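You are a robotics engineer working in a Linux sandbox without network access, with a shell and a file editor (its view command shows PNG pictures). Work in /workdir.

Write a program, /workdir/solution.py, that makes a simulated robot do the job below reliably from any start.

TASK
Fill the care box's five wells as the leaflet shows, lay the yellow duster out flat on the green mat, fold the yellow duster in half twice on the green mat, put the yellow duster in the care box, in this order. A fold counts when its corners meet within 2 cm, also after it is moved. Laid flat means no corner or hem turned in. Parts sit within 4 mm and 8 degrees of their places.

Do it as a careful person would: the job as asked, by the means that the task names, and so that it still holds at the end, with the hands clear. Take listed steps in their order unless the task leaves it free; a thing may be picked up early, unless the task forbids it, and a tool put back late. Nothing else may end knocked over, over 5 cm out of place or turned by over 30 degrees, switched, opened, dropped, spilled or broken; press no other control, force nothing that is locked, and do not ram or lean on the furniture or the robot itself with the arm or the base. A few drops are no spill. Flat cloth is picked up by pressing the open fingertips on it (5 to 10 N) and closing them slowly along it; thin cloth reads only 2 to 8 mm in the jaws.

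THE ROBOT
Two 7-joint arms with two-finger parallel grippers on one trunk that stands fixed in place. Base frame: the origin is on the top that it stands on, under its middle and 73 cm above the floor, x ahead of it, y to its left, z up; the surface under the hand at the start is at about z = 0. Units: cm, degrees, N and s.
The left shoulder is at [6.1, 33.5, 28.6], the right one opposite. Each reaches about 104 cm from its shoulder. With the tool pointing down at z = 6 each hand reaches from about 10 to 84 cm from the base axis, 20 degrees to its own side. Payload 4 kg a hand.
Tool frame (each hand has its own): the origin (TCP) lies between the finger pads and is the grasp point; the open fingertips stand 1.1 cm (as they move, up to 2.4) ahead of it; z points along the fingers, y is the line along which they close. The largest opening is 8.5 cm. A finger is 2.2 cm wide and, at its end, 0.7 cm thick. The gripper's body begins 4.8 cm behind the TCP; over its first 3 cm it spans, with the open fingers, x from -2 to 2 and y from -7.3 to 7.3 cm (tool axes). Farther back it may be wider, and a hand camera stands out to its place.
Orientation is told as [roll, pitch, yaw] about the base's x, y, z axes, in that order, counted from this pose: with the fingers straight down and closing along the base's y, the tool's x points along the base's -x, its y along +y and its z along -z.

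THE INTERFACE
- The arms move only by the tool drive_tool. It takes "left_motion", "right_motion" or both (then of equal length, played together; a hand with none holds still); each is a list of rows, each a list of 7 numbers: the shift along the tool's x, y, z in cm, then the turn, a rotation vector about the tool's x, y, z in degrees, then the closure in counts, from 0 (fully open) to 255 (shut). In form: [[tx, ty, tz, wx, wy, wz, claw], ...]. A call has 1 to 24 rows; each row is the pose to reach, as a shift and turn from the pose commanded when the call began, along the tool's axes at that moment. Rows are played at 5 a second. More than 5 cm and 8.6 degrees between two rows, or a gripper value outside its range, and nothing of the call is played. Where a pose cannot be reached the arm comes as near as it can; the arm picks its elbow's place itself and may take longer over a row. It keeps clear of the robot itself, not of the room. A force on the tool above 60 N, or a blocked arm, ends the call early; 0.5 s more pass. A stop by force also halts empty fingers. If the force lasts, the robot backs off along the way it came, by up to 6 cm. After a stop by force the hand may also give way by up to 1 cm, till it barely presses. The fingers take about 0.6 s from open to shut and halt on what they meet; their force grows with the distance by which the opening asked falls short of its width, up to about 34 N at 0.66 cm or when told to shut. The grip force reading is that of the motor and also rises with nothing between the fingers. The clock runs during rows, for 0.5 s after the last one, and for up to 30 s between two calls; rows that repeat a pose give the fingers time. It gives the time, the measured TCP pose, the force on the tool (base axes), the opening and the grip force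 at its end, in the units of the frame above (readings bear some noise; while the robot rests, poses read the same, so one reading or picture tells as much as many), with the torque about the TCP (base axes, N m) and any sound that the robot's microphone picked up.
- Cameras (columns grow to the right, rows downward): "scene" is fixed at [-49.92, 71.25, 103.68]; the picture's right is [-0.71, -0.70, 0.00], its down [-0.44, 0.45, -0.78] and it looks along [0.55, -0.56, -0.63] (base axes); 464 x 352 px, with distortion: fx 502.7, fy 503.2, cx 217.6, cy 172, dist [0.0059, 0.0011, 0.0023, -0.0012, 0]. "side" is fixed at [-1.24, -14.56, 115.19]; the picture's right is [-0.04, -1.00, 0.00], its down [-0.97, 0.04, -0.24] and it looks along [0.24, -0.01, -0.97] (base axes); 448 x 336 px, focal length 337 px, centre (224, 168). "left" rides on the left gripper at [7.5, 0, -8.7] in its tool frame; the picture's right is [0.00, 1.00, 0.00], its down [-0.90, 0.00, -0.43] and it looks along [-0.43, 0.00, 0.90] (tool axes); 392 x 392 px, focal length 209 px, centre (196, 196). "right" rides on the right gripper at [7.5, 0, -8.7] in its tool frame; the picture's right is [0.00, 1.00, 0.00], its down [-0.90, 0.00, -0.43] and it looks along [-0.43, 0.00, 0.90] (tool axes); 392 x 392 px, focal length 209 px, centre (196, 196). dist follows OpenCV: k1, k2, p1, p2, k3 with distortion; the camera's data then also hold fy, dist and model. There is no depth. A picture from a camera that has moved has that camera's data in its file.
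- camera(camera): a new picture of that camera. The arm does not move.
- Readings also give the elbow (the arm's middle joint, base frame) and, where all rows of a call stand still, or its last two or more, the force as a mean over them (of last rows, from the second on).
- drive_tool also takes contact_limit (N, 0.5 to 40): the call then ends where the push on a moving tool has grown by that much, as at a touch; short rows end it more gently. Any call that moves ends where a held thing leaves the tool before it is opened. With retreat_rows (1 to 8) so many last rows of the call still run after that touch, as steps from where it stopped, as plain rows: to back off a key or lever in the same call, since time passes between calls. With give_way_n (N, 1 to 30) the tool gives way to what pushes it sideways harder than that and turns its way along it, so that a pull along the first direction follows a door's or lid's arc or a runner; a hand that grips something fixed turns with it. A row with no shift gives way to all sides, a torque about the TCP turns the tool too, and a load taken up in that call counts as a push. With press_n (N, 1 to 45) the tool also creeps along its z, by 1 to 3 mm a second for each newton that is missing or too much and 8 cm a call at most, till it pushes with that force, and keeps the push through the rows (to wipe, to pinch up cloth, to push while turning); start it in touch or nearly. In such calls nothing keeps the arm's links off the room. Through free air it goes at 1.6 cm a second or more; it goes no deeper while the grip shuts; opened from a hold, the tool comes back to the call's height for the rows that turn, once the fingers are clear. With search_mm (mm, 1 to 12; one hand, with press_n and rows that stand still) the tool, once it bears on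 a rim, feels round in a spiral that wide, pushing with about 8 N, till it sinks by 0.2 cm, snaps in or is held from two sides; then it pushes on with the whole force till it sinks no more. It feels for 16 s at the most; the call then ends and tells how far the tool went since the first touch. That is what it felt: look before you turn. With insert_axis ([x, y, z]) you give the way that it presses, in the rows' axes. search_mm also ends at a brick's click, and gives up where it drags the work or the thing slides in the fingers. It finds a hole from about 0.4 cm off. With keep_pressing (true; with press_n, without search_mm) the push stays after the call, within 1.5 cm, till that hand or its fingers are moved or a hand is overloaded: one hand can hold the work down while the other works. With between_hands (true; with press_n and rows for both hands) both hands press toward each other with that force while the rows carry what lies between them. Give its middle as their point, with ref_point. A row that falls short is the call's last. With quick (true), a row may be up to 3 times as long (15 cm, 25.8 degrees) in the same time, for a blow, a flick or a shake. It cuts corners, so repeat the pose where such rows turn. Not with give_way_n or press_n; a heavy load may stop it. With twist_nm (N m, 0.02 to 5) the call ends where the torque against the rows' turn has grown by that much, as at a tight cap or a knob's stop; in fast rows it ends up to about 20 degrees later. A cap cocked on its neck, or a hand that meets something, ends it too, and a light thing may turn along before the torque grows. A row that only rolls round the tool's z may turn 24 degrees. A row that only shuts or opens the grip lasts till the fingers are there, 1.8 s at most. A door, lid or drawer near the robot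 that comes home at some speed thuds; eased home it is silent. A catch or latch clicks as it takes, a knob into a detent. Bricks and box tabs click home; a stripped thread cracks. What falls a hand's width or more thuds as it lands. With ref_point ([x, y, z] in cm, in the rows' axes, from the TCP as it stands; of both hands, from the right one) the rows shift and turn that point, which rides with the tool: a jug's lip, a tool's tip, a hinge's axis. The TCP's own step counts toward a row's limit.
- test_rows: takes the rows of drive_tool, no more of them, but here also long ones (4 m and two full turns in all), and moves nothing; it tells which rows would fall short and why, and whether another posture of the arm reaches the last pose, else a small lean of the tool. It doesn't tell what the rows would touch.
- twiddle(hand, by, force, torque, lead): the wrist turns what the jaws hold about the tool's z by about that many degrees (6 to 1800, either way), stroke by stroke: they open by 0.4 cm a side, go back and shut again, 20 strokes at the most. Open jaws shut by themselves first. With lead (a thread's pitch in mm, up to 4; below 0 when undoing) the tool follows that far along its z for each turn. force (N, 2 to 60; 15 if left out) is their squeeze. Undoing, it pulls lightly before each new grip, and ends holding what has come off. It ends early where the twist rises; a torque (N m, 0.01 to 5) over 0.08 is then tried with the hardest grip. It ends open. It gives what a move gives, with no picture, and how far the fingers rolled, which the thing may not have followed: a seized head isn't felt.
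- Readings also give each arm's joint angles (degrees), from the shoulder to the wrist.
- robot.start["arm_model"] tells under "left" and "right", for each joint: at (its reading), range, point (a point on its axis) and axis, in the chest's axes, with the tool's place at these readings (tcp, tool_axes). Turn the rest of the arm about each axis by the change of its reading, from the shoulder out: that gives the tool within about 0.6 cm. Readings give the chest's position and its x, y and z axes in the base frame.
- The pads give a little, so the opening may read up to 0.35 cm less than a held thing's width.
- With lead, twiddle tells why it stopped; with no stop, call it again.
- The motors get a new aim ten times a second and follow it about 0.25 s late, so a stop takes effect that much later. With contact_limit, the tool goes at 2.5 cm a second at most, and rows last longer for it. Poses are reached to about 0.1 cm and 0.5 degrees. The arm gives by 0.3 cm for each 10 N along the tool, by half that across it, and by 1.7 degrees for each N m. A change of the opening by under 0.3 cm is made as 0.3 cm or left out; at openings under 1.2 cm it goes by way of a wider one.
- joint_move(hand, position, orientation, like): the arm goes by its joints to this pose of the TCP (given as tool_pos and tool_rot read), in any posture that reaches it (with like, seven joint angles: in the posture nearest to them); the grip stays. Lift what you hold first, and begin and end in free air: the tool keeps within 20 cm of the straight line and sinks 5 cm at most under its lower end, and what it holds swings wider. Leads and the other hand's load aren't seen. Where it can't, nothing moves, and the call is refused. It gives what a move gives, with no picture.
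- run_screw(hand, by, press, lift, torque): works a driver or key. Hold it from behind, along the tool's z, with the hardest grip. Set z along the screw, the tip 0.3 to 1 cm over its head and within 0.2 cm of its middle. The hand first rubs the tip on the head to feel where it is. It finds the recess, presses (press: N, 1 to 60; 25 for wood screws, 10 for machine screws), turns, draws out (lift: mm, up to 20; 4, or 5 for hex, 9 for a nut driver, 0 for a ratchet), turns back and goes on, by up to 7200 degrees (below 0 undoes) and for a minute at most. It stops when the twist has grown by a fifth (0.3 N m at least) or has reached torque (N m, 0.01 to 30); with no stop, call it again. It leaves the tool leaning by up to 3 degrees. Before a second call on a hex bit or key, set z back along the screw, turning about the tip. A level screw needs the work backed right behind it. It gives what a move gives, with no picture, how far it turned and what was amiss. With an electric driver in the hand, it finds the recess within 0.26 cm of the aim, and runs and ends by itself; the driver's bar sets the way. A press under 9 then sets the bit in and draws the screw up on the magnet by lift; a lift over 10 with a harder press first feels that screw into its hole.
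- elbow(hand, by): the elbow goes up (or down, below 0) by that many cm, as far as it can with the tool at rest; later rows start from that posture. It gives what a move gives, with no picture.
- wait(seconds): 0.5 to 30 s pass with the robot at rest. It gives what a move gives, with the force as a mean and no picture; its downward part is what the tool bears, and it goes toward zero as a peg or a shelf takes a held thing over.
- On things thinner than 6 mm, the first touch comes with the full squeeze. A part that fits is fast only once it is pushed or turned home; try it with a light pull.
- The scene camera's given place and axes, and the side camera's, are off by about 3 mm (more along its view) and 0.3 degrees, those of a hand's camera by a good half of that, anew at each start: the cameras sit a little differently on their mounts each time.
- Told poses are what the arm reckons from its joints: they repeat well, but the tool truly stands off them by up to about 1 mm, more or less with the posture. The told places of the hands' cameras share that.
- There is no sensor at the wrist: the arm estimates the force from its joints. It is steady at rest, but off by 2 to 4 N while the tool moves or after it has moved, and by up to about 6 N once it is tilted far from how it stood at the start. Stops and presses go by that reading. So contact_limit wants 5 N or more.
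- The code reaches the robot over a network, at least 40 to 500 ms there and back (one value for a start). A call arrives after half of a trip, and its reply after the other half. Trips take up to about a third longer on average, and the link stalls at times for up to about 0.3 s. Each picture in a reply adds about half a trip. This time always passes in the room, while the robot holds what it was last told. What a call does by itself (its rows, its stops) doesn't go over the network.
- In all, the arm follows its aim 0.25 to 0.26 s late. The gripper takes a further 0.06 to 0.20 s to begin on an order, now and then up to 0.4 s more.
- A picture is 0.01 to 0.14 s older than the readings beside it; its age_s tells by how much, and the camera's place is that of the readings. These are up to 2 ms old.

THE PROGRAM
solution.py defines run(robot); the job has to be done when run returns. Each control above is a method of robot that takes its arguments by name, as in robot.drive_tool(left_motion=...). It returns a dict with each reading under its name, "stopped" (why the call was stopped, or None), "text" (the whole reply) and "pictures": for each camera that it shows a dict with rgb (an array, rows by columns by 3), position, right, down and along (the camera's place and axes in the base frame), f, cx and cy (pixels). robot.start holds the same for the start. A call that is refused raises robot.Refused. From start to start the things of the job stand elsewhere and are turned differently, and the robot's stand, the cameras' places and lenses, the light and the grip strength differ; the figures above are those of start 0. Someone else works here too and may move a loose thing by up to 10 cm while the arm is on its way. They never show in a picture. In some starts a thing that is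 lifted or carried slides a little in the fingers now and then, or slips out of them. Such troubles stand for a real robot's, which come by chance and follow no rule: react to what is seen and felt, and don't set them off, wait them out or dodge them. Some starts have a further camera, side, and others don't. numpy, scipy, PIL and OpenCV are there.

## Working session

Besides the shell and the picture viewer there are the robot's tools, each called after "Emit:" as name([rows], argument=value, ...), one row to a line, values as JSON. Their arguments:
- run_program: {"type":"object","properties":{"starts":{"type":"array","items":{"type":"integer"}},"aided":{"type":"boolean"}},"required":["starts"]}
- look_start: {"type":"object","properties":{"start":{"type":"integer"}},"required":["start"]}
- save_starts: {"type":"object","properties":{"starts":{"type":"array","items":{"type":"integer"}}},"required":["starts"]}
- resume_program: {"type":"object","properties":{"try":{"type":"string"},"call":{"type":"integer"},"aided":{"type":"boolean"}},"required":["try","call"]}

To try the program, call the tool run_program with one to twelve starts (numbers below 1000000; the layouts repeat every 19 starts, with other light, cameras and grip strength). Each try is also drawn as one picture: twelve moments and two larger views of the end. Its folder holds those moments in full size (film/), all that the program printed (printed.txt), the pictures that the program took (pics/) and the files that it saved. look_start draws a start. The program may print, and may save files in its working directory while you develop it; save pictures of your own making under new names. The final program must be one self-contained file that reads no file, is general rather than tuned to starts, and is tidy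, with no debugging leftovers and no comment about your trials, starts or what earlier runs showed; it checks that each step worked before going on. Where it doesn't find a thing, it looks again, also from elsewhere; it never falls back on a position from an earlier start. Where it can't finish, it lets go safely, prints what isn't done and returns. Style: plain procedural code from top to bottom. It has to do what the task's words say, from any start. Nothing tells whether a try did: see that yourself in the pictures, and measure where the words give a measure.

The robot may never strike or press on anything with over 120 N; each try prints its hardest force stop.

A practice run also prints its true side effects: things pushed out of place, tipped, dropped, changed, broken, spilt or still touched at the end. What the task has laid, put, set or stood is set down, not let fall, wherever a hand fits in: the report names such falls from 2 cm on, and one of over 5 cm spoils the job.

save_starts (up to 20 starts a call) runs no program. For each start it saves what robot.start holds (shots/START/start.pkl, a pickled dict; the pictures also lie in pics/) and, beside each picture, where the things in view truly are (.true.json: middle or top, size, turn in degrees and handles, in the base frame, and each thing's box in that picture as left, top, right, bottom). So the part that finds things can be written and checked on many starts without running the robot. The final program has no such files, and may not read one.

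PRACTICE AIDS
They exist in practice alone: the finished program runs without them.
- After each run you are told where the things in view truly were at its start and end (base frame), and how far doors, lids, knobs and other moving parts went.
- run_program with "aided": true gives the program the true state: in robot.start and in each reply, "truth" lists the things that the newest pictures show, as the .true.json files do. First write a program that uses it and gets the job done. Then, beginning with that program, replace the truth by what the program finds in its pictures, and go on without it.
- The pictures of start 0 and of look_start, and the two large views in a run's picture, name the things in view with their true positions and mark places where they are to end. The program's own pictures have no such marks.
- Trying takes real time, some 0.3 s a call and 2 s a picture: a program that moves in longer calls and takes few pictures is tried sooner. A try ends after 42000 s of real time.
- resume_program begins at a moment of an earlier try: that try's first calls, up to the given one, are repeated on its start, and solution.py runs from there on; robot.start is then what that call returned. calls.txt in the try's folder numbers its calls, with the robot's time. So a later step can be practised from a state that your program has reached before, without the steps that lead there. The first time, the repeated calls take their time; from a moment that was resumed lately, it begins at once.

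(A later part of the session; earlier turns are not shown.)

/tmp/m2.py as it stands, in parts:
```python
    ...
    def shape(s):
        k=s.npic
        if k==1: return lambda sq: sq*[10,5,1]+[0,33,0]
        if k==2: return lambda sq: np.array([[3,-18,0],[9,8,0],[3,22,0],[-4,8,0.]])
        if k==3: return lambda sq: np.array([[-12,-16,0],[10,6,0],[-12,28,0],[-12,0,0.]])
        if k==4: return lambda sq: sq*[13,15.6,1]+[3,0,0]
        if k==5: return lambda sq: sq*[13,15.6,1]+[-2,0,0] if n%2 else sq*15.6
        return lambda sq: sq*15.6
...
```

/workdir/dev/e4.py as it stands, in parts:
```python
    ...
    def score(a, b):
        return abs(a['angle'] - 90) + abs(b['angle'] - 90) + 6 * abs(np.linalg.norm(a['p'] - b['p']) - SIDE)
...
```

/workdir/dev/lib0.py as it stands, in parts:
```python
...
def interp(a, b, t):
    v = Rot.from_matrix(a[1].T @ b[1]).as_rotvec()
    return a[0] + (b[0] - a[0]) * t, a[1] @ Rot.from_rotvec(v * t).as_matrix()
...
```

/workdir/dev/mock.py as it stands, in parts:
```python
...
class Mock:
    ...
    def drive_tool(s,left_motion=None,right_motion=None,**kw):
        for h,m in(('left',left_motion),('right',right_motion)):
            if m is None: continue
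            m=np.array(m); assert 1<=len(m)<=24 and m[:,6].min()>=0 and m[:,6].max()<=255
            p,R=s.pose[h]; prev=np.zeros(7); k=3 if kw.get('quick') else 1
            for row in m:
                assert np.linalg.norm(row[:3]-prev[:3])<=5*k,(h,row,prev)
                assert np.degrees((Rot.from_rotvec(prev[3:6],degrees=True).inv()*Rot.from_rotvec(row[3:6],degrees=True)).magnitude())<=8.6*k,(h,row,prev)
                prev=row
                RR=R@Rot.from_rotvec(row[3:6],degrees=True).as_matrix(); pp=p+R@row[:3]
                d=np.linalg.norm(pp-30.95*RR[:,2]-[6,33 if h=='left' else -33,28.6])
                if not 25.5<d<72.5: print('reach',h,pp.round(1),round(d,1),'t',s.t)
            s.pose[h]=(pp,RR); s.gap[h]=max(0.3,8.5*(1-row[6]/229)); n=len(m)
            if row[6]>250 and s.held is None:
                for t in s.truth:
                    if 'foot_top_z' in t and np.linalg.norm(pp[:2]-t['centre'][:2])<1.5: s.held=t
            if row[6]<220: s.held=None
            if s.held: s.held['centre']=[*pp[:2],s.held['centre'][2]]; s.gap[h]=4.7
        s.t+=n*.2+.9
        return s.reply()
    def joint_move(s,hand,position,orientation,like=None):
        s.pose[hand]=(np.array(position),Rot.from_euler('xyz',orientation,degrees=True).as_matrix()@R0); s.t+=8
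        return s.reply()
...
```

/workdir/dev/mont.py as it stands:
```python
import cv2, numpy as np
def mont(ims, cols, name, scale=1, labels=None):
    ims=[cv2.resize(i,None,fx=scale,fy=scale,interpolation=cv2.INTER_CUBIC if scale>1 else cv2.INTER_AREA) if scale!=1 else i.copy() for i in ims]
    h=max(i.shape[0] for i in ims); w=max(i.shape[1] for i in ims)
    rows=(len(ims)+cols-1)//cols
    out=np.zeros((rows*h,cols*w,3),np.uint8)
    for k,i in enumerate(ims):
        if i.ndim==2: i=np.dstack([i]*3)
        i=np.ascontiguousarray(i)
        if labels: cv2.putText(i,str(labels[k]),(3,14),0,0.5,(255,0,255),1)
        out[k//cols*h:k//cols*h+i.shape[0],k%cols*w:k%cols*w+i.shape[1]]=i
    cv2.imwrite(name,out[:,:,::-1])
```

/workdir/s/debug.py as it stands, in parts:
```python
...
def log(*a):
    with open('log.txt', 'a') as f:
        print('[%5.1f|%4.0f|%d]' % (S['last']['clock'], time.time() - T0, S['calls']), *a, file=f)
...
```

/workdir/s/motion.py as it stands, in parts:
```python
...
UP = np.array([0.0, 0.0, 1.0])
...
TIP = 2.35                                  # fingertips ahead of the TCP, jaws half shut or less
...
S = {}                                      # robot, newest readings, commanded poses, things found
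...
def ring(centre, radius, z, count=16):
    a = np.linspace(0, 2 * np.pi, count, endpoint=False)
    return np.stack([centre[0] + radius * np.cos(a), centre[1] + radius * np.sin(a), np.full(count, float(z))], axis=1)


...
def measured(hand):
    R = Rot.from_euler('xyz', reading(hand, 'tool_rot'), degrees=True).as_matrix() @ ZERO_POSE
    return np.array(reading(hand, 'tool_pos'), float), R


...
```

```bash
cd /workdir; for n in 3 7 9 10 11 15; do echo == $n; grep -E "PLAN|above z|in err|SET|gripped|  *\{'name" runs/020_start$n/log.txt | sed -e "s/'size': \[[^]]*\], //; s/, 'box': \[[^]]*\]//; s/'foot_top_z'/ft/; s/'name': //; s/'centre': //; s/ q \[.*//; s/|[^]]*\]/]/" | grep -A7 "PLAN green" | grep -v -E "gripped" | cut -c1-170; done
```

```text
== 3
[105.0] PLAN green pot right cost 8.4 tilt 0 width 3.4 [13.8  6.9  5.6] 75 [ 30.85 -14.78   6.4 ] 45
[116.9] {'green touch-up pot', [14.3, 6.8, 2.8], 'yaw': -32.0, 'tilt': 0, ft: [0.0, 5.6]}
[120.7] above z 19.1 right [31.22, -14.95, 8.73] F [1.6, -0.5, -1.1] gap 3.37 gf 44.1
[120.7] {'green touch-up pot', [31.3, -14.9, 6.2], 'yaw': -63.0, 'tilt': 0, ft: [3.4, 9.0]} [ 30.85 -14.78   0.8 ]
[139.0] in err [-0.16 -0.18  0.  ] right [31.23, -14.6, 8.29] F [-4.0, -0.6, 5.4] gap 3.37 gf 44.0
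[139.0] {'green touch-up pot', [31.3, -14.6, 5.8], 'yaw': -62.0, 'tilt': 0, ft: [3.0, 8.6]}
[142.0] SET {'green touch-up pot', [31.5, -13.4, 4.7], 'yaw': -47.0, 'tilt': 28, ft: [1.3, 8.2]} [ 30.85 -14.78   0.8 ]
== 7
[ 91.3] PLAN green pot left cost 10.7 tilt 0 width 3.4 [ 22.1 -25.7   5.6] -45 [ 30.85 -24.78   6.4 ] -60
[ 96.7] {'green touch-up pot', [22.1, -25.7, 2.8], 'yaw': -173.0, 'tilt': 0, ft: [0.0, 5.6]}
[ 98.7] above z 13.1 left [30.79, -24.71, 8.98] F [1.2, -1.3, -0.4] gap 3.36 gf 26.1
[ 98.7] {'green touch-up pot', [30.8, -24.8, 6.1], 'yaw': 172.0, 'tilt': 0, ft: [3.3, 8.9]} [ 30.85 -24.78   0.8 ]
[117.0] in err [-0.16 -0.18  0.  ] left [29.99, -24.79, 8.67] F [4.8, -3.3, 9.1] gap 3.36 gf 26.5
[117.0] {'green touch-up pot', [30.1, -25.0, 5.8], 'yaw': 172.0, 'tilt': 1, ft: [2.9, 8.6]}
[119.9] SET {'green touch-up pot', [30.5, -23.6, 4.9], 'yaw': 170.0, 'tilt': 28, ft: [1.4, 8.3]} [ 30.85 -24.78   0.8 ]
== 9
[ 99.3] PLAN green pot right cost 16.0 tilt -10 width 3.4 [10.7  20.4   5.76] -30 [25.85 -9.78  6.56] 45
[111.1] {'green touch-up pot', [10.6, 20.2, 2.8], 'yaw': -114.0, 'tilt': 0, ft: [0.0, 5.6]}
[115.3] above z 19.3 right [25.94, -10.12, 8.94] F [-0.7, 0.3, 0.3] gap 3.35 gf 41.5
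[115.3] {'green touch-up pot', [25.7, -10.3, 6.4], 'yaw': -39.0, 'tilt': 1, ft: [3.6, 9.3]} [25.85 -9.78  0.8 ]
[133.8] in err [-0.16 -0.18  0.  ] right [25.31, -9.92, 8.29] F [0.7, -1.3, 9.3] gap 3.35 gf 41.0
[133.8] {'green touch-up pot', [25.1, -10.1, 5.8], 'yaw': -39.0, 'tilt': 1, ft: [3.0, 8.6]}
[136.1] SET {'green touch-up pot', [25.1, -10.1, 5.8], 'yaw': -39.0, 'tilt': 0, ft: [3.0, 8.6]} [25.85 -9.78  0.8 ]
== 10
[103.5] PLAN green pot right cost 10.5 tilt 0 width 3.4 [10.1 10.2  5.6] 90 [30.85 -4.78  6.4 ] 75
[111.5] PLAN green pot right cost 11.9 tilt 0 width 3.4 [9.4 7.2 5.6] 30 [30.85 -4.78  6.4 ] 60
[114.8] PLAN green pot left cost 30.5 tilt -20 width 3.4 [8.1  2.2  5.83] 15 [30.85 -4.78  6.63] -60
[128.3] {'green touch-up pot', [8.1, 2.1, 2.8], 'yaw': 60.0, 'tilt': 0, ft: [0.0, 5.6]}
[132.7] above z 19.3 left [31.25, -4.79, 8.72] F [1.4, -1.1, -2.6] gap 3.4 gf 22.3
[132.7] {'green touch-up pot', [31.0, -4.5, 6.2], 'yaw': -15.0, 'tilt': 1, ft: [3.4, 9.0]} [30.85 -4.78  0.8 ]
[151.4] in err [0.22 0.09 0.  ] left [31.73, -4.22, 8.33] F [-4.5, -4.6, 8.1] gap 3.4 gf 21.3
[151.4] {'green touch-up pot', [31.5, -3.9, 5.8], 'yaw': -15.0, 'tilt': 1, ft: [3.0, 8.6]}
[153.7] SET {'green touch-up pot', [29.6, -4.1, 4.3], 'yaw': 22.0, 'tilt': 59, ft: [1.1, 7.5]} [30.85 -4.78  0.8 ]
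== 11
[ 82.0] PLAN green pot left cost 13.4 tilt 0 width 3.4 [ 15.5 -23.    5.6] 30 [25.85 -9.78  6.4 ] -45
[ 88.5] {'green touch-up pot', [15.5, -23.0, 2.8], 'yaw': 50.0, 'tilt': 0, ft: [0.0, 5.6]}
[ 91.9] above z 13.1 left [25.81, -9.74, 8.85] F [-1.7, 0.0, -0.9] gap 3.4 gf 34.2
[ 91.9] {'green touch-up pot', [25.8, -9.7, 6.0], 'yaw': -25.0, 'tilt': 0, ft: [3.2, 8.8]} [25.85 -9.78  0.8 ]
[109.9] in err [-0.16 -0.18  0.  ] left [25.12, -9.8, 8.65] F [2.0, -2.6, 6.9] gap 3.4 gf 34.7
[109.9] {'green touch-up pot', [25.1, -9.8, 5.8], 'yaw': -25.0, 'tilt': 1, ft: [2.9, 8.6]}
[112.2] SET {'green touch-up pot', [25.5, -8.5, 4.8], 'yaw': -29.0, 'tilt': 32, ft: [1.2, 8.4]} [25.85 -9.78  0.8 ]
== 15
[ 76.3] PLAN green pot right cost 9.9 tilt 0 width 3.4 [13.4 12.3  5.6] 75 [ 30.85 -14.78   6.4 ] 45
[ 81.9] {'green touch-up pot', [13.8, 12.1, 2.8], 'yaw': 131.0, 'tilt': 0, ft: [0.0, 5.6]}
[ 83.6] above z 19.1 right [16.92, 9.78, 18.78] F [-1.1, -0.2, 0.0] gap 0.0 gf 28.6
[ 83.6] {'green touch-up pot', [18.3, 12.6, 1.9], 'yaw': 95.0, 'tilt': 87, ft: [-0.7, 4.4]} [ 30.85 -14.78   0.8 ]
[ 83.6] PLAN blue pot left cost 3.1 tilt 0 width 3.4 [ 19.9 -28.2   5.6] -105 [ 30.85 -19.35   6.4 ] -15
[ 95.5] {'blue touch-up pot', [20.2, -28.3, 2.8], 'yaw': -2.0, 'tilt': 0, ft: [0.0, 5.6]}
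```

```bash
cd /workdir; python3 - <<'E'
import glob,pickle,sys,numpy as np
sys.path.insert(0,'dev')
from mont import mont
ims=[];lab=[]
for n in (1,3,9,11,15):
    for tag in ('over_jar','over_bot','over_gre','over_blu','over_cor','held_gre'):
        F=sorted(glob.glob(f'runs/020_start{n}/p*_{tag}.pkl'))
        ims.append(pickle.load(open(F[0],'rb'))['pic']['rgb'][70:330,66:326] if F else np.zeros((260,260,3),np.uint8)); lab.append(f'{n} {tag}')
mont(ims,6,'v/a.png',scale=1,labels=lab)
E
```

```text
(no output)
```

View /workdir/v/a.png

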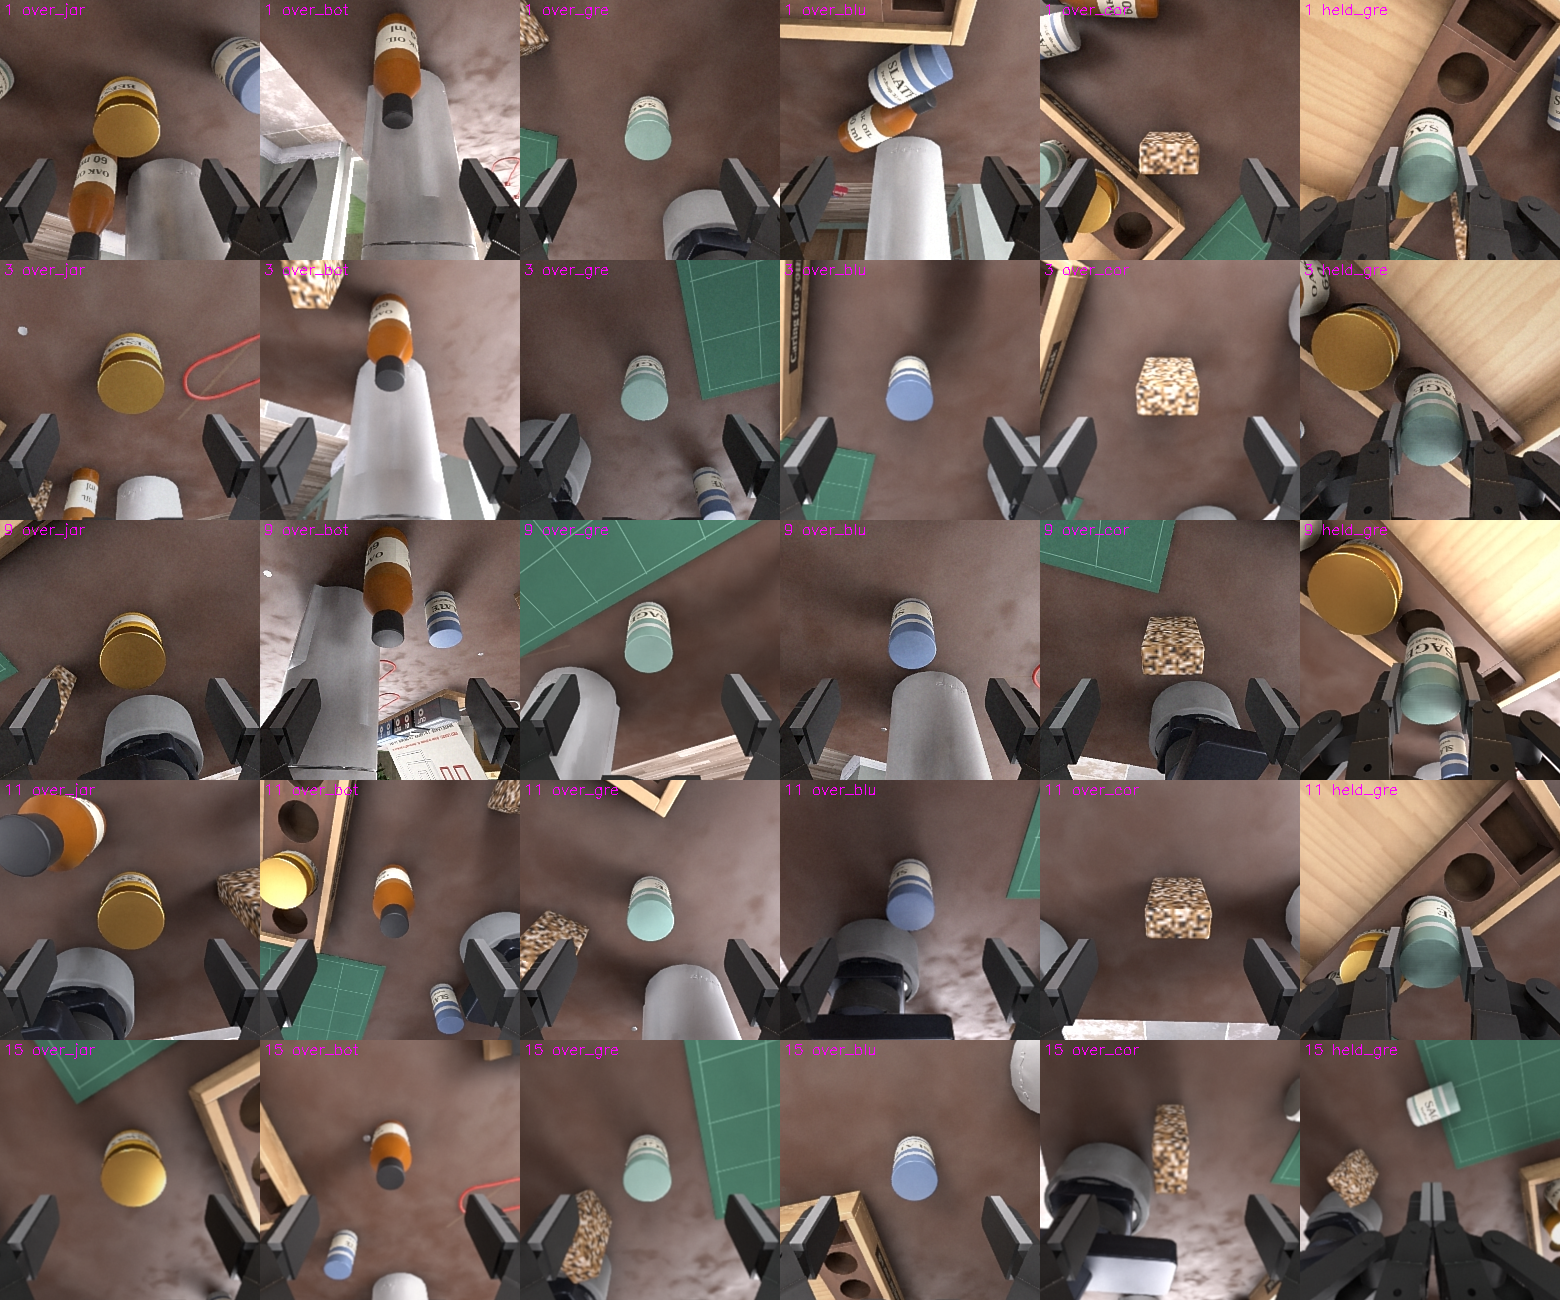

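```bash
cd /workdir; python3 - <<'E'
import glob,pickle,sys,numpy as np
sys.path.insert(0,'dev')
from mont import mont
ims=[];lab=[]
for n in (0,9,15):
    for k in (2,3,4,5):
        F=sorted(glob.glob(f'runs/020_start{n}/p{k:02d}*.pkl'))
        ims.append(pickle.load(open(F[0],'rb'))['pic']['rgb']); lab.append(F[0][9:])
mont(ims,4,'v/a.png',scale=1,labels=lab)
E
```

```text
(no output)
```

View /workdir/v/a.png

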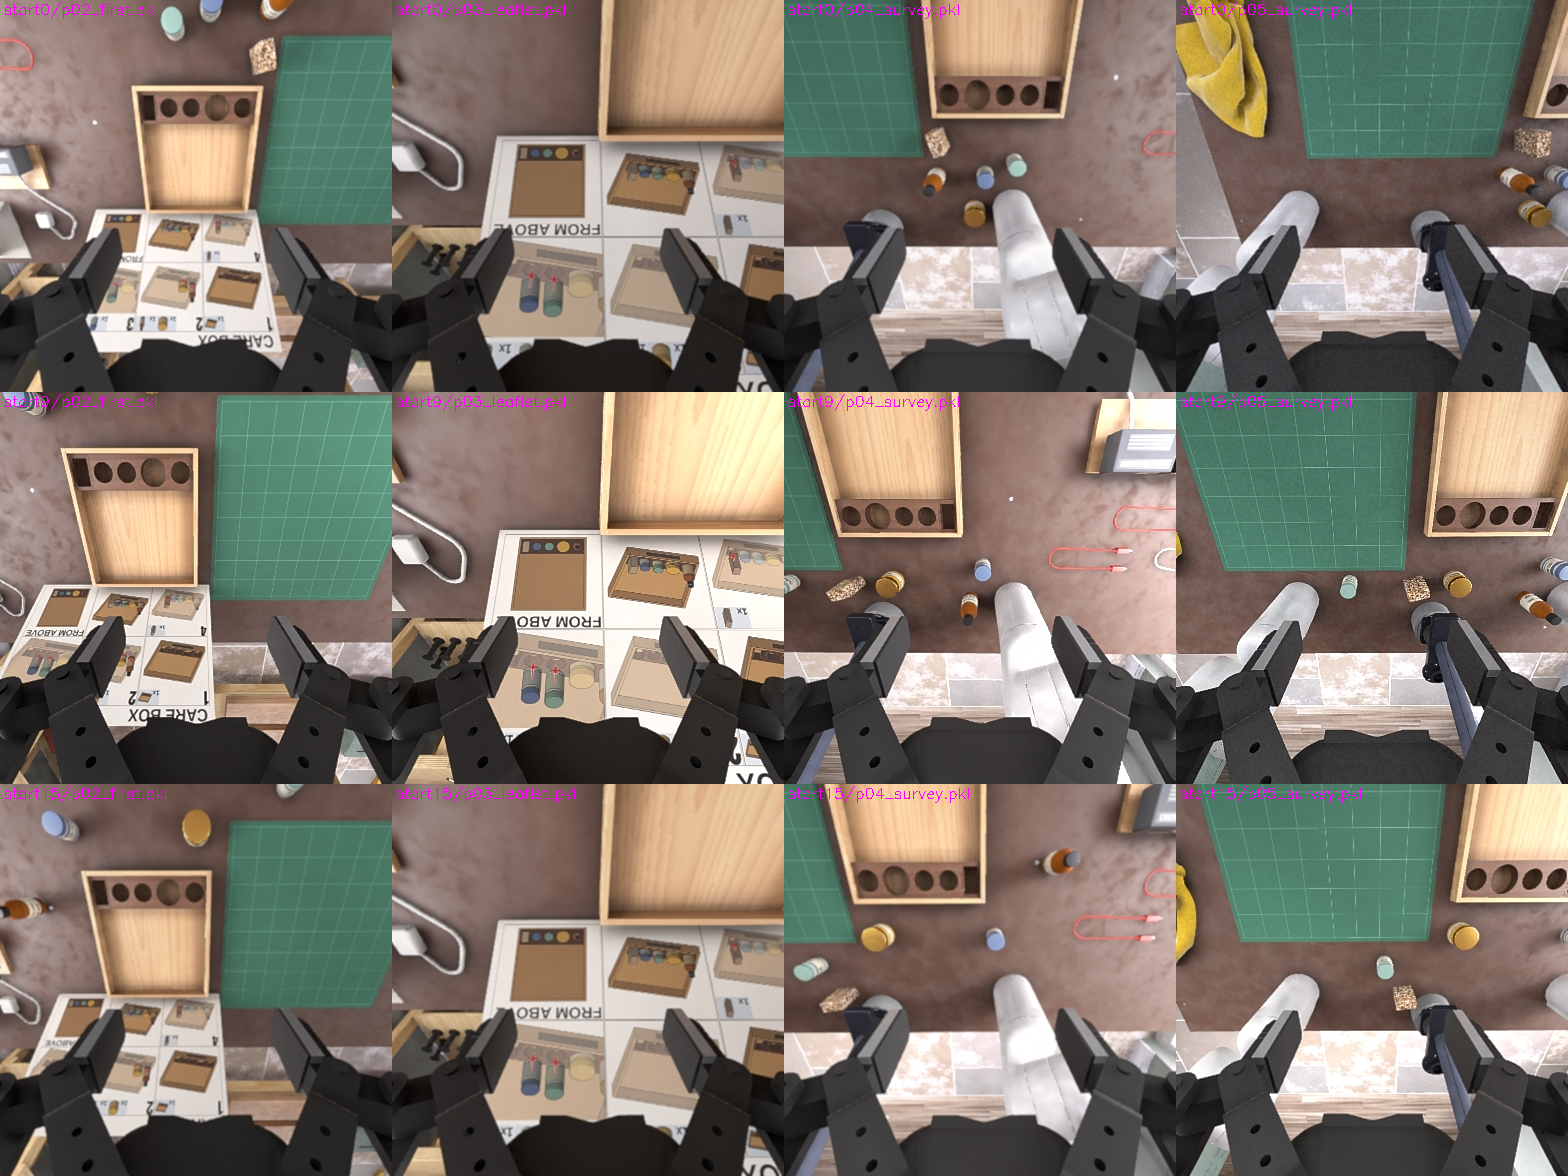

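```bash
cd /workdir; cat > dev/data.py <<'E'
import glob,pickle,sys,json,numpy as np,cv2
sys.path.insert(0,'/workdir/dev')
from mont import mont
NAMES = {'jar': 'beeswax jar', 'bottle': 'oak oil bottle', 'green pot': 'green touch-up pot', 'blue pot': 'blue touch-up pot', 'cork': 'cork block'}
def load(g):
    for f in sorted(f for x in g.split('+') for f in glob.glob(x)):
        D=pickle.load(open(f,'rb'))
        T={t['name']+(' top' if 'top' in t else ''):t for t in D['truth'] or []}
        yield f,D['pic'],T,D['read']
def project(pic, P):
    d = np.asarray(P, float) - pic['position']
    z = np.maximum(d @ pic['along'], 1e-3)
    return np.stack([pic['cx'] + pic['f'] * (d @ pic['right']) / z, pic['cy'] + pic['f'] * (d @ pic['down']) / z], -1)
E
python3 - <<'E'
import sys; sys.path.insert(0,'dev')
from data import *
# side elevations: unwrap each part on the vertical plane through its axis facing the camera
ims=[];lab=[]
for name,full in NAMES.items():
    C=[]
    for f,pic,T,rd in load('runs/020_start*/p*_over*+runs/020_start*/p*_held*'):
        t=T.get(full)
        if not t or t['tilt']>2 or t['foot_top_z'][0]>.1: continue
        c=np.array(t['centre']); d=c-pic['position']; el=np.degrees(np.arctan2(-d[2],np.hypot(*d[:2]))); u=project(pic,c)
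        if 30<u[0]<360 and 30<u[1]<235 and np.linalg.norm(d)<27: C.append((el,f,pic,c,d))
    for el,f,pic,c,d in sorted(C,key=lambda c:c[0])[:2]:
        e=np.array([-d[1],d[0],0])/np.hypot(*d[:2]); n=-np.array([d[0],d[1],0])/np.hypot(*d[:2]); r=T[full]['size'][0]/2 if 0 else {'jar':2.4,'bottle':1.8,'cork':0}.get(name,1.7)
        Z,U=np.meshgrid(np.arange(12,-1,-.025),np.arange(-3.5,3.5,.025),indexing='ij')
        P=np.array([c[0],c[1],0])+Z[...,None]*[0,0,1]+U[...,None]*e
        if len(ims)%2: P=P+np.sqrt(np.maximum(r*r-U*U,0))[...,None]*n
        uv=(project(pic,P)-.5).astype(np.float32); im=cv2.remap(pic['rgb'],uv[...,0],uv[...,1],cv2.INTER_CUBIC)
        for z in range(0,12): cv2.line(im,(0,(12-z)*40),(20,(12-z)*40),(0,255,0)); cv2.putText(im,str(z),(22,(12-z)*40+4),0,.4,(0,255,0))
        for x in range(-3,4): cv2.line(im,(140+40*x,500),(140+40*x,520),(0,255,0))
        ims.append(im); lab.append('%s el%.0f'%(name,el))
mont(ims[:6],6,'v/a.png',scale=.9,labels=lab)
E
```

```text
(no output)
```

View /workdir/v/a.png

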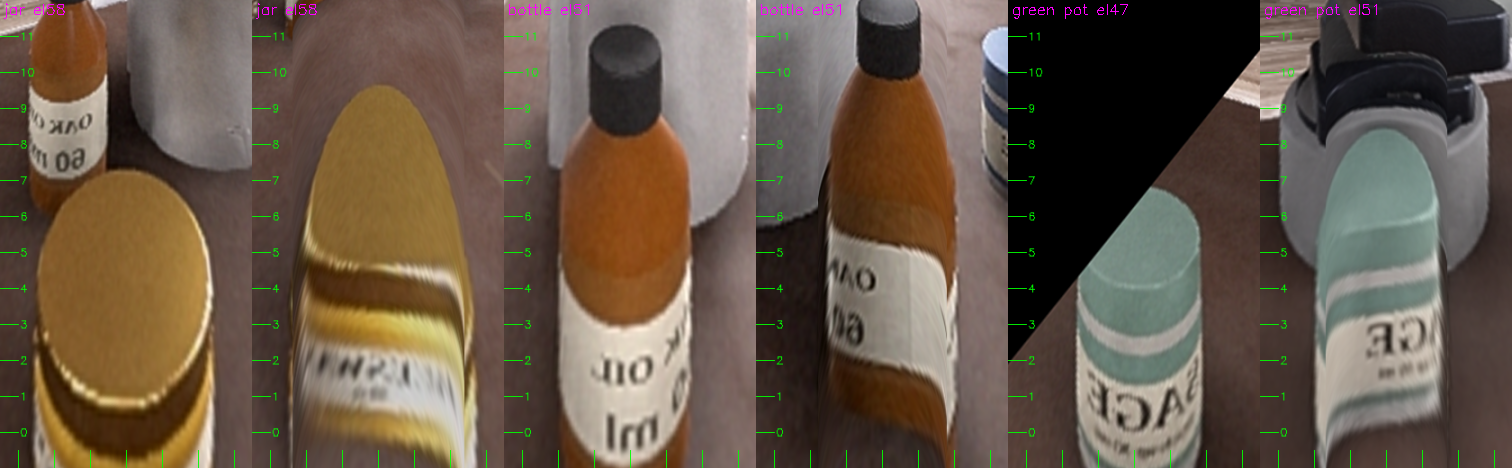

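```bash
cd /workdir; cat > dev/stats.py <<'E'
import sys; sys.path.insert(0,'dev')
from data import *
from collections import defaultdict
A=defaultdict(list)
rng=np.random.default_rng(0)
def add(k,pic,P,f):
    uv=project(pic,P); ok=(uv>3).all(1)&(uv[:,0]<388)&((uv[:,1]<222)|((uv[:,1]<330)&(abs(uv[:,0]-196)<55)))
    if ok.sum()<5 or 'held' in f: return
    im=cv2.GaussianBlur(pic['rgb'].astype(np.float32),(0,0),.7)
    A[k].append((f,im[uv[ok,1].astype(int),uv[ok,0].astype(int)]))
def band(c,pic,r,z0,z1,half=.9):
    d=pic['position']-c; a=np.arctan2(d[1],d[0])+rng.uniform(-half,half,30)
    return np.stack([c[0]+r*np.cos(a),c[1]+r*np.sin(a),c[2]+rng.uniform(z0,z1,30)],1)
def disc(c,r,z):
    a=rng.uniform(0,7,30); q=r*np.sqrt(rng.uniform(0,1,30)); return np.stack([c[0]+q*np.cos(a),c[1]+q*np.sin(a),c[2]+z+0*a],1)
for f,pic,T,rd in load('runs/020_start*/p*.pkl'):
    if pic['rgb'].shape[0]!=392: continue
    for name,full in NAMES.items():
        t=T.get(full)
        if not t or t['tilt']>2 or t['foot_top_z'][0]>.1: continue
        c=np.array([*t['centre'][:2],0]); d=c-pic['position']; near=np.linalg.norm(d)<30 and np.hypot(*d[:2])>.35*abs(d[2])
        if name=='jar':
            add('gold',pic,disc(c,1.7,4.8),f)
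            if near: add('wax',pic,band(c,pic,2.4,2.7,3.1),f); add('lidside',pic,band(c,pic,2.4,3.8,4.3),f)
        if name=='bottle':
            add('cap',pic,disc(c,.5,10.6),f)
            if np.hypot(*d[:2])>.3*abs(d[2]): add('amber',pic,band(c,pic,1.5,6.5,7.3),f)
            if near: add('label',pic,band(c,pic,1.8,2.5,4.7),f)
        if 'pot' in name:
            add(name[:4],pic,disc(c,1.1,5.6),f)
            if near: add(name[:4]+'side',pic,band(c,pic,1.7,4.8,5.3),f)
        if name=='cork': add('cork',pic,disc(c,.9,7),f)
    if 'care box' in T:
        b=np.array([*T['care box']['centre'][:2],0])
        add('wood',pic,disc(b+[3,0,0],8,.8),f)
        if 'survey' in f or 'wells' in f or 'first' in f:
            add('insert',pic,disc(b+[-7.7,-3.5,0],.35,3),f); add('hole',pic,disc(b+[-10.15,-3.5+2.2,0],1,3),f)
            add('table',pic,disc(b+[-3,-27,0],4,0),f)
    if 'green mat top' in T and ('survey' in f or 'first' in f): add('mat',pic,disc(np.array(T['green mat top']['top']),17,0),f)
    if 'yellow duster' in T and 'first' in f: add('duster',pic,disc(np.array(T['yellow duster']['centre']),2,0),f)
pickle.dump(dict(A),open('dev/stats.pkl','wb'))
for k,L in A.items():
    M=np.array([np.median(p,0) for f,p in L]); X=np.log(M+8)
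    F=np.stack([X[:,0]-X[:,1],X[:,2]-X[:,1],X[:,1]],1)
    print('%-9s n%3d rgb %s'%(k,len(L),np.median(M,0).round()),*['%s %s'%(n,np.percentile(F[:,i],[2,10,50,90,98]).round(2)) for i,n in enumerate(('r/g','b/g','L'))])
E
python3 dev/stats.py
```

```text
amber     n 42 rgb [142.  76.  25.] r/g [0.52 0.54 0.56 0.59 0.65] b/g [-1.13 -1.07 -0.94 -0.82 -0.68] L [4.15 4.25 4.43 4.7  4.89]
cork      n 75 rgb [203. 172. 143.] r/g [0.05 0.13 0.17 0.2  0.23] b/g [-0.24 -0.21 -0.17 -0.12  0.02] L [4.66 5.01 5.19 5.31 5.35]
wood      n124 rgb [243. 204. 163.] r/g [0.06 0.12 0.17 0.19 0.21] b/g [-0.25 -0.24 -0.22 -0.19 -0.15] L [5.19 5.25 5.36 5.43 5.51]
mat       n 42 rgb [ 75. 123. 104.] r/g [-0.51 -0.48 -0.45 -0.43 -0.42] b/g [-0.18 -0.17 -0.15 -0.11 -0.07] L [4.77 4.8  4.87 4.94 4.98]
duster    n 12 rgb [209. 172.  63.] r/g [0.13 0.14 0.18 0.2  0.21] b/g [-1.   -0.96 -0.88 -0.59 -0.55] L [5.   5.01 5.19 5.32 5.34]
gree      n 49 rgb [157. 191. 183.] r/g [-0.22 -0.2  -0.17 -0.14 -0.14] b/g [-0.07 -0.06 -0.04 -0.    0.  ] L [4.98 5.08 5.29 5.41 5.49]
blue      n 51 rgb [133. 150. 190.] r/g [-0.18 -0.15 -0.12 -0.09 -0.04] b/g [0.12 0.17 0.22 0.27 0.3 ] L [4.74 4.83 5.06 5.26 5.34]
insert    n 50 rgb [147. 111.  96.] r/g [0.18 0.22 0.28 0.31 0.32] b/g [-0.18 -0.18 -0.14 -0.08 -0.06] L [4.62 4.65 4.78 4.93 5.15]
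hole      n 53 rgb [59. 44. 33.] r/g [0.21 0.23 0.26 0.3  0.32] b/g [-0.28 -0.26 -0.23 -0.18 -0.15] L [3.76 3.81 3.94 4.02 4.05]
table     n 24 rgb [165. 146. 142.] r/g [0.08 0.1  0.13 0.2  0.2 ] b/g [-0.06 -0.05 -0.03  0.01  0.01] L [4.74 4.84 5.04 5.13 5.16]
gold      n 38 rgb [165. 126.  62.] r/g [-0.    0.1   0.26  0.33  0.34] b/g [-0.68 -0.66 -0.64 -0.47  0.  ] L [4.52 4.59 4.89 5.36 5.57]
cap       n 31 rgb [74. 73. 78.] r/g [-0.    0.    0.02  0.05  0.06] b/g [0.01 0.01 0.05 0.07 0.08] L [4.08 4.14 4.4  4.84 5.08]
greeside  n 22 rgb [113. 138. 131.] r/g [-0.22 -0.21 -0.17 -0.14 -0.13] b/g [-0.1  -0.08 -0.05 -0.02 -0.02] L [4.39 4.82 4.98 5.14 5.23]
wax       n 16 rgb [161. 126.  56.] r/g [0.12 0.14 0.25 0.33 0.37] b/g [-1.07 -0.99 -0.66 -0.31 -0.28] L [4.27 4.46 4.89 5.02 5.08]
lidside   n 13 rgb [93. 62. 21.] r/g [0.19 0.3  0.39 0.45 0.46] b/g [-1.14 -1.03 -0.93 -0.77 -0.61] L [3.76 4.01 4.25 4.57 5.01]
blueside  n 15 rgb [ 82.  94. 122.] r/g [-0.21 -0.17 -0.12 -0.09 -0.08] b/g [0.17 0.2  0.24 0.27 0.32] L [4.13 4.37 4.62 5.05 5.06]
label     n  9 rgb [172. 162. 148.] r/g [0.03 0.04 0.06 0.08 0.09] b/g [-0.09 -0.09 -0.07 -0.05 -0.05] L [4.99 5.02 5.14 5.25 5.25]
```

```bash
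cd /workdir; python3 - <<'E'
import re,glob,ast,numpy as np
for f in sorted(glob.glob('runs/020_start*/log.txt')):
    L=open(f).read().split('\n'); out=[]
    for i,l in enumerate(L):
        if 'gripped' in l:
            g=np.array(ast.literal_eval(re.search(r'(left|right) (\[.*?\])',l).group(2))); t0=ast.literal_eval(re.search(r'\{.*\}',L[i+1]).group(0))
        if 'above z' in l:
            p=np.array(ast.literal_eval(re.search(r'(left|right) (\[.*?\])',l).group(2))); t=ast.literal_eval(re.search(r'\{.*\}',L[i+1]).group(0))
            gap=float(re.search(r'gap (\S+)',l).group(1))
            out.append('%s dz %.2f dxy %.1f/%.1f t%d g%.2f'%(t['name'][:3],(p-t['centre'])[2]-(g-t0['centre'])[2],np.hypot(*(g-t0['centre'])[:2]),np.hypot(*(p-t['centre'])[:2]),t['tilt'],gap) if gap>1 else t['name'][:3]+' LOST')
    print(f[9:-8],re.search(r'gf (\S+)',[l for l in L+['gripped gf 0'] if 'gripped' in l][0]).group(1),' | '.join(out))
E
grep -h "first touch" runs/020_start*/log.txt | grep -v SHORT | sed -e 's/.*first touch: //; s/want.*//' | cut -c1-90 | sort | awk '{print $1,$2,$3,$4,$9,$10,$11,$12}' | tr '\n' ';'
```

```text
start0 0 
start1 21.8 bee dz 0.02 dxy 0.1/0.0 t0 g4.81 | oak LOST | gre dz 0.23 dxy 0.0/0.0 t1 g3.35 | blu LOST | cor dz 0.43 dxy 0.3/0.3 t1 g4.47
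start10 21.8 bee dz 0.06 dxy 0.1/0.1 t0 g4.75 | oak dz -0.03 dxy 0.0/0.0 t1 g3.48 | gre dz -0.01 dxy 0.3/0.4 t1 g3.40 | blu dz 0.03 dxy 0.3/0.3 t0 g3.40 | cor dz -0.01 dxy 0.2/0.3 t1 g4.49
start11 34.1 bee dz 0.01 dxy 0.1/0.0 t0 g4.76 | oak dz 0.03 dxy 0.2/0.2 t0 g3.44 | gre dz -0.02 dxy 0.1/0.0 t0 g3.40 | blu LOST | cor dz -0.07 dxy 0.1/0.0 t1 g4.48
start13 36.1 bee dz 0.03 dxy 0.0/0.1 t0 g4.72 | oak dz -0.01 dxy 0.0/0.1 t1 g3.44 | gre dz 0.02 dxy 0.1/0.2 t1 g3.32
start15 35.5 bee dz 0.03 dxy 0.2/0.2 t0 g4.73 | oak dz 0.00 dxy 0.0/0.0 t0 g3.43 | gre LOST | blu LOST | cor dz 0.04 dxy 0.1/0.1 t1 g2.40
start17 33.3 bee dz -0.09 dxy 0.2/0.2 t0 g4.72 | oak dz 0.01 dxy 0.1/0.1 t0 g3.44
start18 22.5 bee dz 0.02 dxy 0.1/0.0 t0 g4.77 | oak dz -0.04 dxy 0.1/0.1 t1 g3.44 | gre dz 0.01 dxy 0.1/0.0 t0 g3.40 | blu dz -0.01 dxy 0.1/0.2 t0 g3.40 | cor dz 0.02 dxy 0.0/0.1 t0 g4.48
start3 43.9 bee dz 0.01 dxy 0.1/0.1 t0 g4.75 | oak dz -0.02 dxy 0.1/0.2 t0 g3.40 | gre dz 0.05 dxy 0.1/0.1 t0 g3.37 | blu dz 0.04 dxy 0.1/0.1 t0 g3.37 | cor dz -0.01 dxy 0.0/0.1 t1 g4.49
start6 33.7 bee dz 0.03 dxy 0.2/0.3 t1 g4.72 | oak dz -0.04 dxy 0.0/0.1 t0 g3.46
start7 26.2 bee dz -0.02 dxy 0.1/0.1 t0 g4.71 | oak dz -0.01 dxy 0.1/0.1 t0 g3.48 | gre dz -0.01 dxy 0.1/0.1 t0 g3.36 | blu dz 0.00 dxy 0.1/0.1 t0 g3.36 | cor dz -0.02 dxy 0.1/0.1 t0 g2.40
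start9 41.8 bee dz -0.02 dxy 0.2/0.2 t0 g4.72 | oak dz -0.10 dxy 0.2/0.2 t0 g3.43 | gre dz -0.00 dxy 0.2/0.3 t1 g3.35 | blu dz 0.03 dxy 0.1/0.0 t0 g3.32 | cor dz -0.02 dxy 0.0/0.0 t1 g4.51
[-0.03, -0.52, -0.43]']     ;[-0.08, 0.68, -2.2]', 'stopped hand): it sank and;[-0.12, 0.07, -2.04]', 'stopped hand): it sank and;[-0.14, -0.6, -0.32]']     ;[-0.16, 0.24, -2.2]', 'stopped hand): it sank and;[-0.27, 0.55, -2.18]', 'stopped hand): it sank and;[-0.42, 0.19, -2.21]', 'stopped hand): it sank and;[-0.44, -0.59, -0.33]']     ;[-0.47, -0.02, -2.21]', 'stopped hand): it sank and;[-0.47, 0.28, -0.01]']     ;[-0.48, 0.28, -2.22]', 'stopped hand): it sank and;[-0.5, 0.15, 0.0]']     ;[-0.6, 0.75, -2.51]', 'stopped hand): it sank and;[-0.61, 0.2, -0.01]']     ;[-0.63, 0.23, -0.01]']     ;[-0.65, 0.07, -0.02]']     ;[-0.67, 0.12, 0.01]']     ;[-0.67, 0.19, -0.01]']     ;[-0.69, 0.12, -0.05]']     ;[0.0, -0.56, -0.23]']     ;[0.0, 0.58, -0.11]']     ;[0.02, 0.6, -2.21]', 'stopped hand): it sank and;[0.02, 0.61, 0.01]']     ;[0.04, 0.46, -2.22]', 'stopped hand): it sank and;[0.1, -0.26, -2.2]', 'stopped hand): it sank and;[0.11, 0.71, -2.2]', 'stopped hand): it sank and;[0.13, 0.51, -2.2]', 'stopped hand): it sank and;[0.14, -0.04, -2.17]', 'stopped hand): it sank and;[0.16, 0.5, -0.01]']     ;[0.18, 0.62, -0.02]']     ;[0.2, 0.68, -2.19]', 'stopped hand): it sank and;[0.24, 0.05, -2.15]', 'stopped hand): it sank and;[0.25, 0.53, 0.0]']     ;[0.25, 0.58, -0.02]']     ;[0.27, 0.61, -0.06]']     ;[0.3, 0.52, 0.0]']     ;[0.31, 0.59, -0.04]']     ;[0.35, 0.56, -0.09]']     ;[0.35, 0.64, -0.07]']     ;[0.46, -0.21, -0.48]']     ;[0.48, -0.37, -2.2]', 'stopped hand): it sank and;[0.6, -0.28, -2.21]', 'stopped hand): it sank and;
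```

```bash
cd /workdir; cat > s/vision.py <<'E'
# ---------------------------------------------------------------- seeing

MATERIALS = ('sage', 'blue', 'gold', 'amber', 'white', 'black', 'cork', 'wood', 'green')


def project(pic, points):
    d = np.asarray(points, float) - pic['position']
    depth = np.maximum(d @ pic['along'], 0.5)
    return np.stack([pic['cx'] + pic['f'] * (d @ pic['right']) / depth,
                     pic['cy'] + pic['f'] * (d @ pic['down']) / depth], axis=-1)


def sample(image, uv):
    """Values of an image at a table of picture positions; 0 outside."""
    uv = (uv - 0.5).astype(np.float32)
    return cv2.remap(image, uv[..., 0], uv[..., 1], cv2.INTER_LINEAR)


def blur(image, sigma):
    return cv2.GaussianBlur(image, (0, 0), sigma)


def between(x, low, high, soft):
    return np.clip(np.minimum(x - low, high - x) / soft + 0.5, 0, 1)


def cover(pic, points):
    """The part of a picture that a convex thing with these points covers."""
    mask = np.zeros(pic['rgb'].shape[:2], np.uint8)
    cv2.fillConvexPoly(mask, cv2.convexHull(project(pic, points).astype(np.int32)), 1)
    return mask > 0


def corners_of(low, high):
    return np.array([[x, y, z] for x in (low[0], high[0]) for y in (low[1], high[1]) for z in (low[2], high[2])])


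def study(pic, pose, gap):
    """Adds to a hand camera's picture how much each pixel looks like each material, and where the hand hides the view."""
    rgb = blur(pic['rgb'].astype(np.float32), 0.7)
    tone = np.log(rgb + 8)
    red, blue, light = tone[..., 0] - tone[..., 1], tone[..., 2] - tone[..., 1], tone[..., 1]
    glare = between(rgb[..., 1], 243, 300, 12)
    tan = between(red, -0.03, 0.36, 0.06) * between(blue - 0.5 * red, -0.62, -0.2, 0.06)
    gx, gy = (cv2.Sobel(light, cv2.CV_32F, dx, 1 - dx) / 8 for dx in (1, 0))
    xx, yy, xy = blur(gx * gx, 2), blur(gy * gy, 2), blur(gx * gy, 2)
    pic['maps'] = dict(
        sage=between(red, -0.3, -0.06, 0.06) * between(blue, -0.2, 0.09, 0.06),
        blue=between(blue, 0.11, 0.6, 0.08) * between(red, -0.4, 0.04, 0.06),
        gold=between(red, -0.08, 0.47, 0.08) * between(blue - 0.3 * glare, -3, -0.36, 0.1),
        amber=between(red, 0.42, 1.5, 0.08) * between(blue, -3, -0.42, 0.15),
        white=between(red + blue, -0.16, 0.05, 0.06) * between(red, -0.06, 0.15, 0.06) * between(light, 4.5, 9, 0.4),
        black=between(red, -0.1, 0.1, 0.06) * between(blue, -0.08, 0.16, 0.06) * between(light, 0, 4.9, 0.5),
        wood=tan * between(light, 4.85, 9, 0.3),
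        green=between(red, -1, -0.25, 0.1) * between(blue, -0.4, 0.05, 0.06))
    pic['maps']['cork'] = blur(tan * between(light, 4.3, 9, 0.4), 1)
    pic['speckle'] = np.sqrt(np.maximum((xx + yy) / 2 - np.hypot((xx - yy) / 2, xy), 0))
    pic['tone'] = tone
    tip = np.interp(gap, [4, 8.5], [TIP, 1.1])
    hidden = np.zeros(light.shape, bool)
    for s in (1, -1):
        for low, high in (((-1.2, s * gap / 2, tip - 3.8), (1.2, s * (gap / 2 + 0.9), tip + 0.1)),
                          ((-2, s * (gap / 2 + 0.2), -6), (1.7, s * 7.5, tip - 3.6)), ((-3, 0, -7), (2.2, s * 7.5, -4.8))):
            hidden |= cover(pic, corners_of(low, high) @ pose[1].T + pose[0])
    pic['open'] = (~hidden).astype(np.float32)
    return pic


def climb(score, start, steps, rounds=5):
    """Pattern search for the best of score, which rates a whole table of guesses at once."""
    best, steps = np.array(start, float), np.array(steps, float)
    free = np.flatnonzero(steps)
    moves = np.zeros((3 ** len(free), len(best)))
    moves[:, free] = np.array(list(np.ndindex(*[3] * len(free)))) - 1
    moves = moves[np.argsort(np.abs(moves).sum(axis=1), kind='stable')]
    moves = moves[np.abs(moves).sum(axis=1) <= 2]
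    for _ in range(rounds):
        for _ in range(8):
            values = score(best + moves * steps)
            k = int(np.argmax(values))
            best = best + moves[k] * steps
            if k == 0:
                break
        steps = steps / 2
    return best, float(values[k])


E
cat > s/models.py <<'E'
# ---------------------------------------------------------------- finding the parts

def pot(colour):
    bands = [(0, 0, 'white'), (1.7, 0, 'white'), (1.7, 0.4, colour), (1.7, 0.8, 'white'), (1.7, 3.3, colour),
             (1.7, 4.0, 'white'), (1.7, 4.5, colour), (1.7, 5.6, colour), (0, 5.6, None)]
    return dict(size=(3.4, 3.4, 5.6), grip=5.6, colour=colour, profile=bands)


# For each part: its size, the height of the TCP on it when gripped, its telling colour and,
# if round, its profile as (radius, height, material from there on).
PARTS = {
    'jar': dict(size=(4.8, 4.8, 4.8), grip=5.4, colour='gold', profile=[
        (0, 0, 'gold'), (2.4, 0, 'gold'), (2.4, 0.7, 'white'), (2.4, 2.4, 'gold'), (2.4, 4.8, 'gold'), (0, 4.8, None)]),
    'bottle': dict(size=(3.6, 3.6, 10.6), grip=6.8, colour='amber', profile=[
        (0, 0, 'amber'), (1.8, 0, 'amber'), (1.8, 1.8, 'white'), (1.8, 5.3, 'amber'), (1.8, 6.6, 'amber'),
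        (0.95, 8.9, 'black'), (1.0, 10.6, 'black'), (0, 10.6, None)]),
    'green pot': pot('sage'),
    'blue pot': pot('blue'),
    'cork': dict(size=(4.5, 2.4, 7.0), grip=7.0, colour='cork', profile=None),
}


def skin(name, step):
    """Patches of a part's surface about its middle: places, normals scaled by area, materials."""
    size, profile = np.array(PARTS[name]['size']), PARTS[name]['profile']
    places, normals, materials = [], [], []
    if profile is None:
        for axis in range(3):
            counts = np.where(np.arange(3) == axis, 1, np.ceil(size / step)).astype(int)
            for s in (1, -1):
                for cell in np.ndindex(*counts):
                    out = s * np.eye(3)[axis]
                    places.append(((np.array(cell) + 0.5) / counts - 0.5 + out / 2) * size)
                    normals.append(out * np.prod(size / counts) / size[axis])
                    materials.append('cork')
    for (r0, z0, material), (r1, z1, _) in zip(profile or [], (profile or [])[1:]):
        count = int(np.ceil(np.hypot(r1 - r0, z1 - z0) / step))
        for f in (np.arange(count) + 0.5) / count:
            r = r0 + f * (r1 - r0)
            for out in ring([0, 0], 1, 0, around := int(np.ceil(2 * np.pi * r / step))):
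                places.append(r * out + (z0 + f * (z1 - z0) - size[2] / 2) * UP)
                normals.append(((z1 - z0) * out - (r1 - r0) * UP) * 2 * np.pi * r / around / count)
                materials.append(material)
    return np.array(places), np.array(normals), np.array(materials)


SKINS = {(name, step): skin(name, step) for name in PARTS for step in (0.8, 0.35)}


def likeness(name, pics, middles, axes, step):
    """For each guessed pose of a part: the area that looks right less the area that does not, and the area in view."""
    places, normals, materials = SKINS[name, step]
    points = middles[:, None] + np.einsum('nij,kj->nki', axes, places)
    facing = np.einsum('nij,kj->nki', axes, normals)
    gain, seen = np.zeros(len(middles)), np.zeros(len(middles))
    for pic in pics:
        ray = pic['position'] - points
        uv = project(pic, points)
        area = np.maximum((ray * facing).sum(axis=2), 0) / np.linalg.norm(ray, axis=2) * sample(pic['open'], uv)
        for material in set(materials):
            here = materials == material
            weight = area[:, here] * (1 if material == PARTS[name]['colour'] else 0.4)
            gain += (weight * (2 * sample(pic['maps'][material], uv[:, here]) - 1)).sum(axis=1)
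            seen += weight.sum(axis=1)
    return gain, seen


E
cat > dev/t2.py <<'E'
import sys; sys.path.insert(0,'dev')
for f in ('motion','vision','models'): exec(open(f's/{f}.py').read())
from data import load,NAMES,mont
def prep(f,pic,rd):
    h='left' if np.linalg.norm(pic['position']-rd['left_tool_pos'])<13 else 'right'
    S['last']=rd
    return study(pic,measured(h),rd[h+'_finger_gap'])
def false(pic):
    M=pic['maps']; col=dict(sage=(120,255,160),blue=(60,90,255),gold=(255,220,0),amber=(255,90,0),white=(200,200,200),black=(90,0,120),cork=(150,100,60),wood=(60,30,60),green=(0,70,0))
    im=sum(M[k][...,None]*np.array(c) for k,c in col.items())*(.3+.7*pic['open'][...,None])
    return np.clip(im,0,255).astype(np.uint8)
E
python3 - <<'E'
exec(open('dev/t2.py').read())
ims=[]
for g in ('runs/020_start15/p04*','runs/020_start11/p*over_bot*','runs/020_start9/p*held_blu*','runs/020_start3/p*held_cor*'):
    for f,pic,T,rd in list(load(g))[:1]:
        prep(f,pic,rd); ims+=[pic['rgb'],false(pic),np.clip(pic['speckle']*3000,0,255).astype(np.uint8)]
mont([ims[i+3*j] for i in range(3) for j in range(4)],4,'v/a.png')
E
```

```text
(no output)
```

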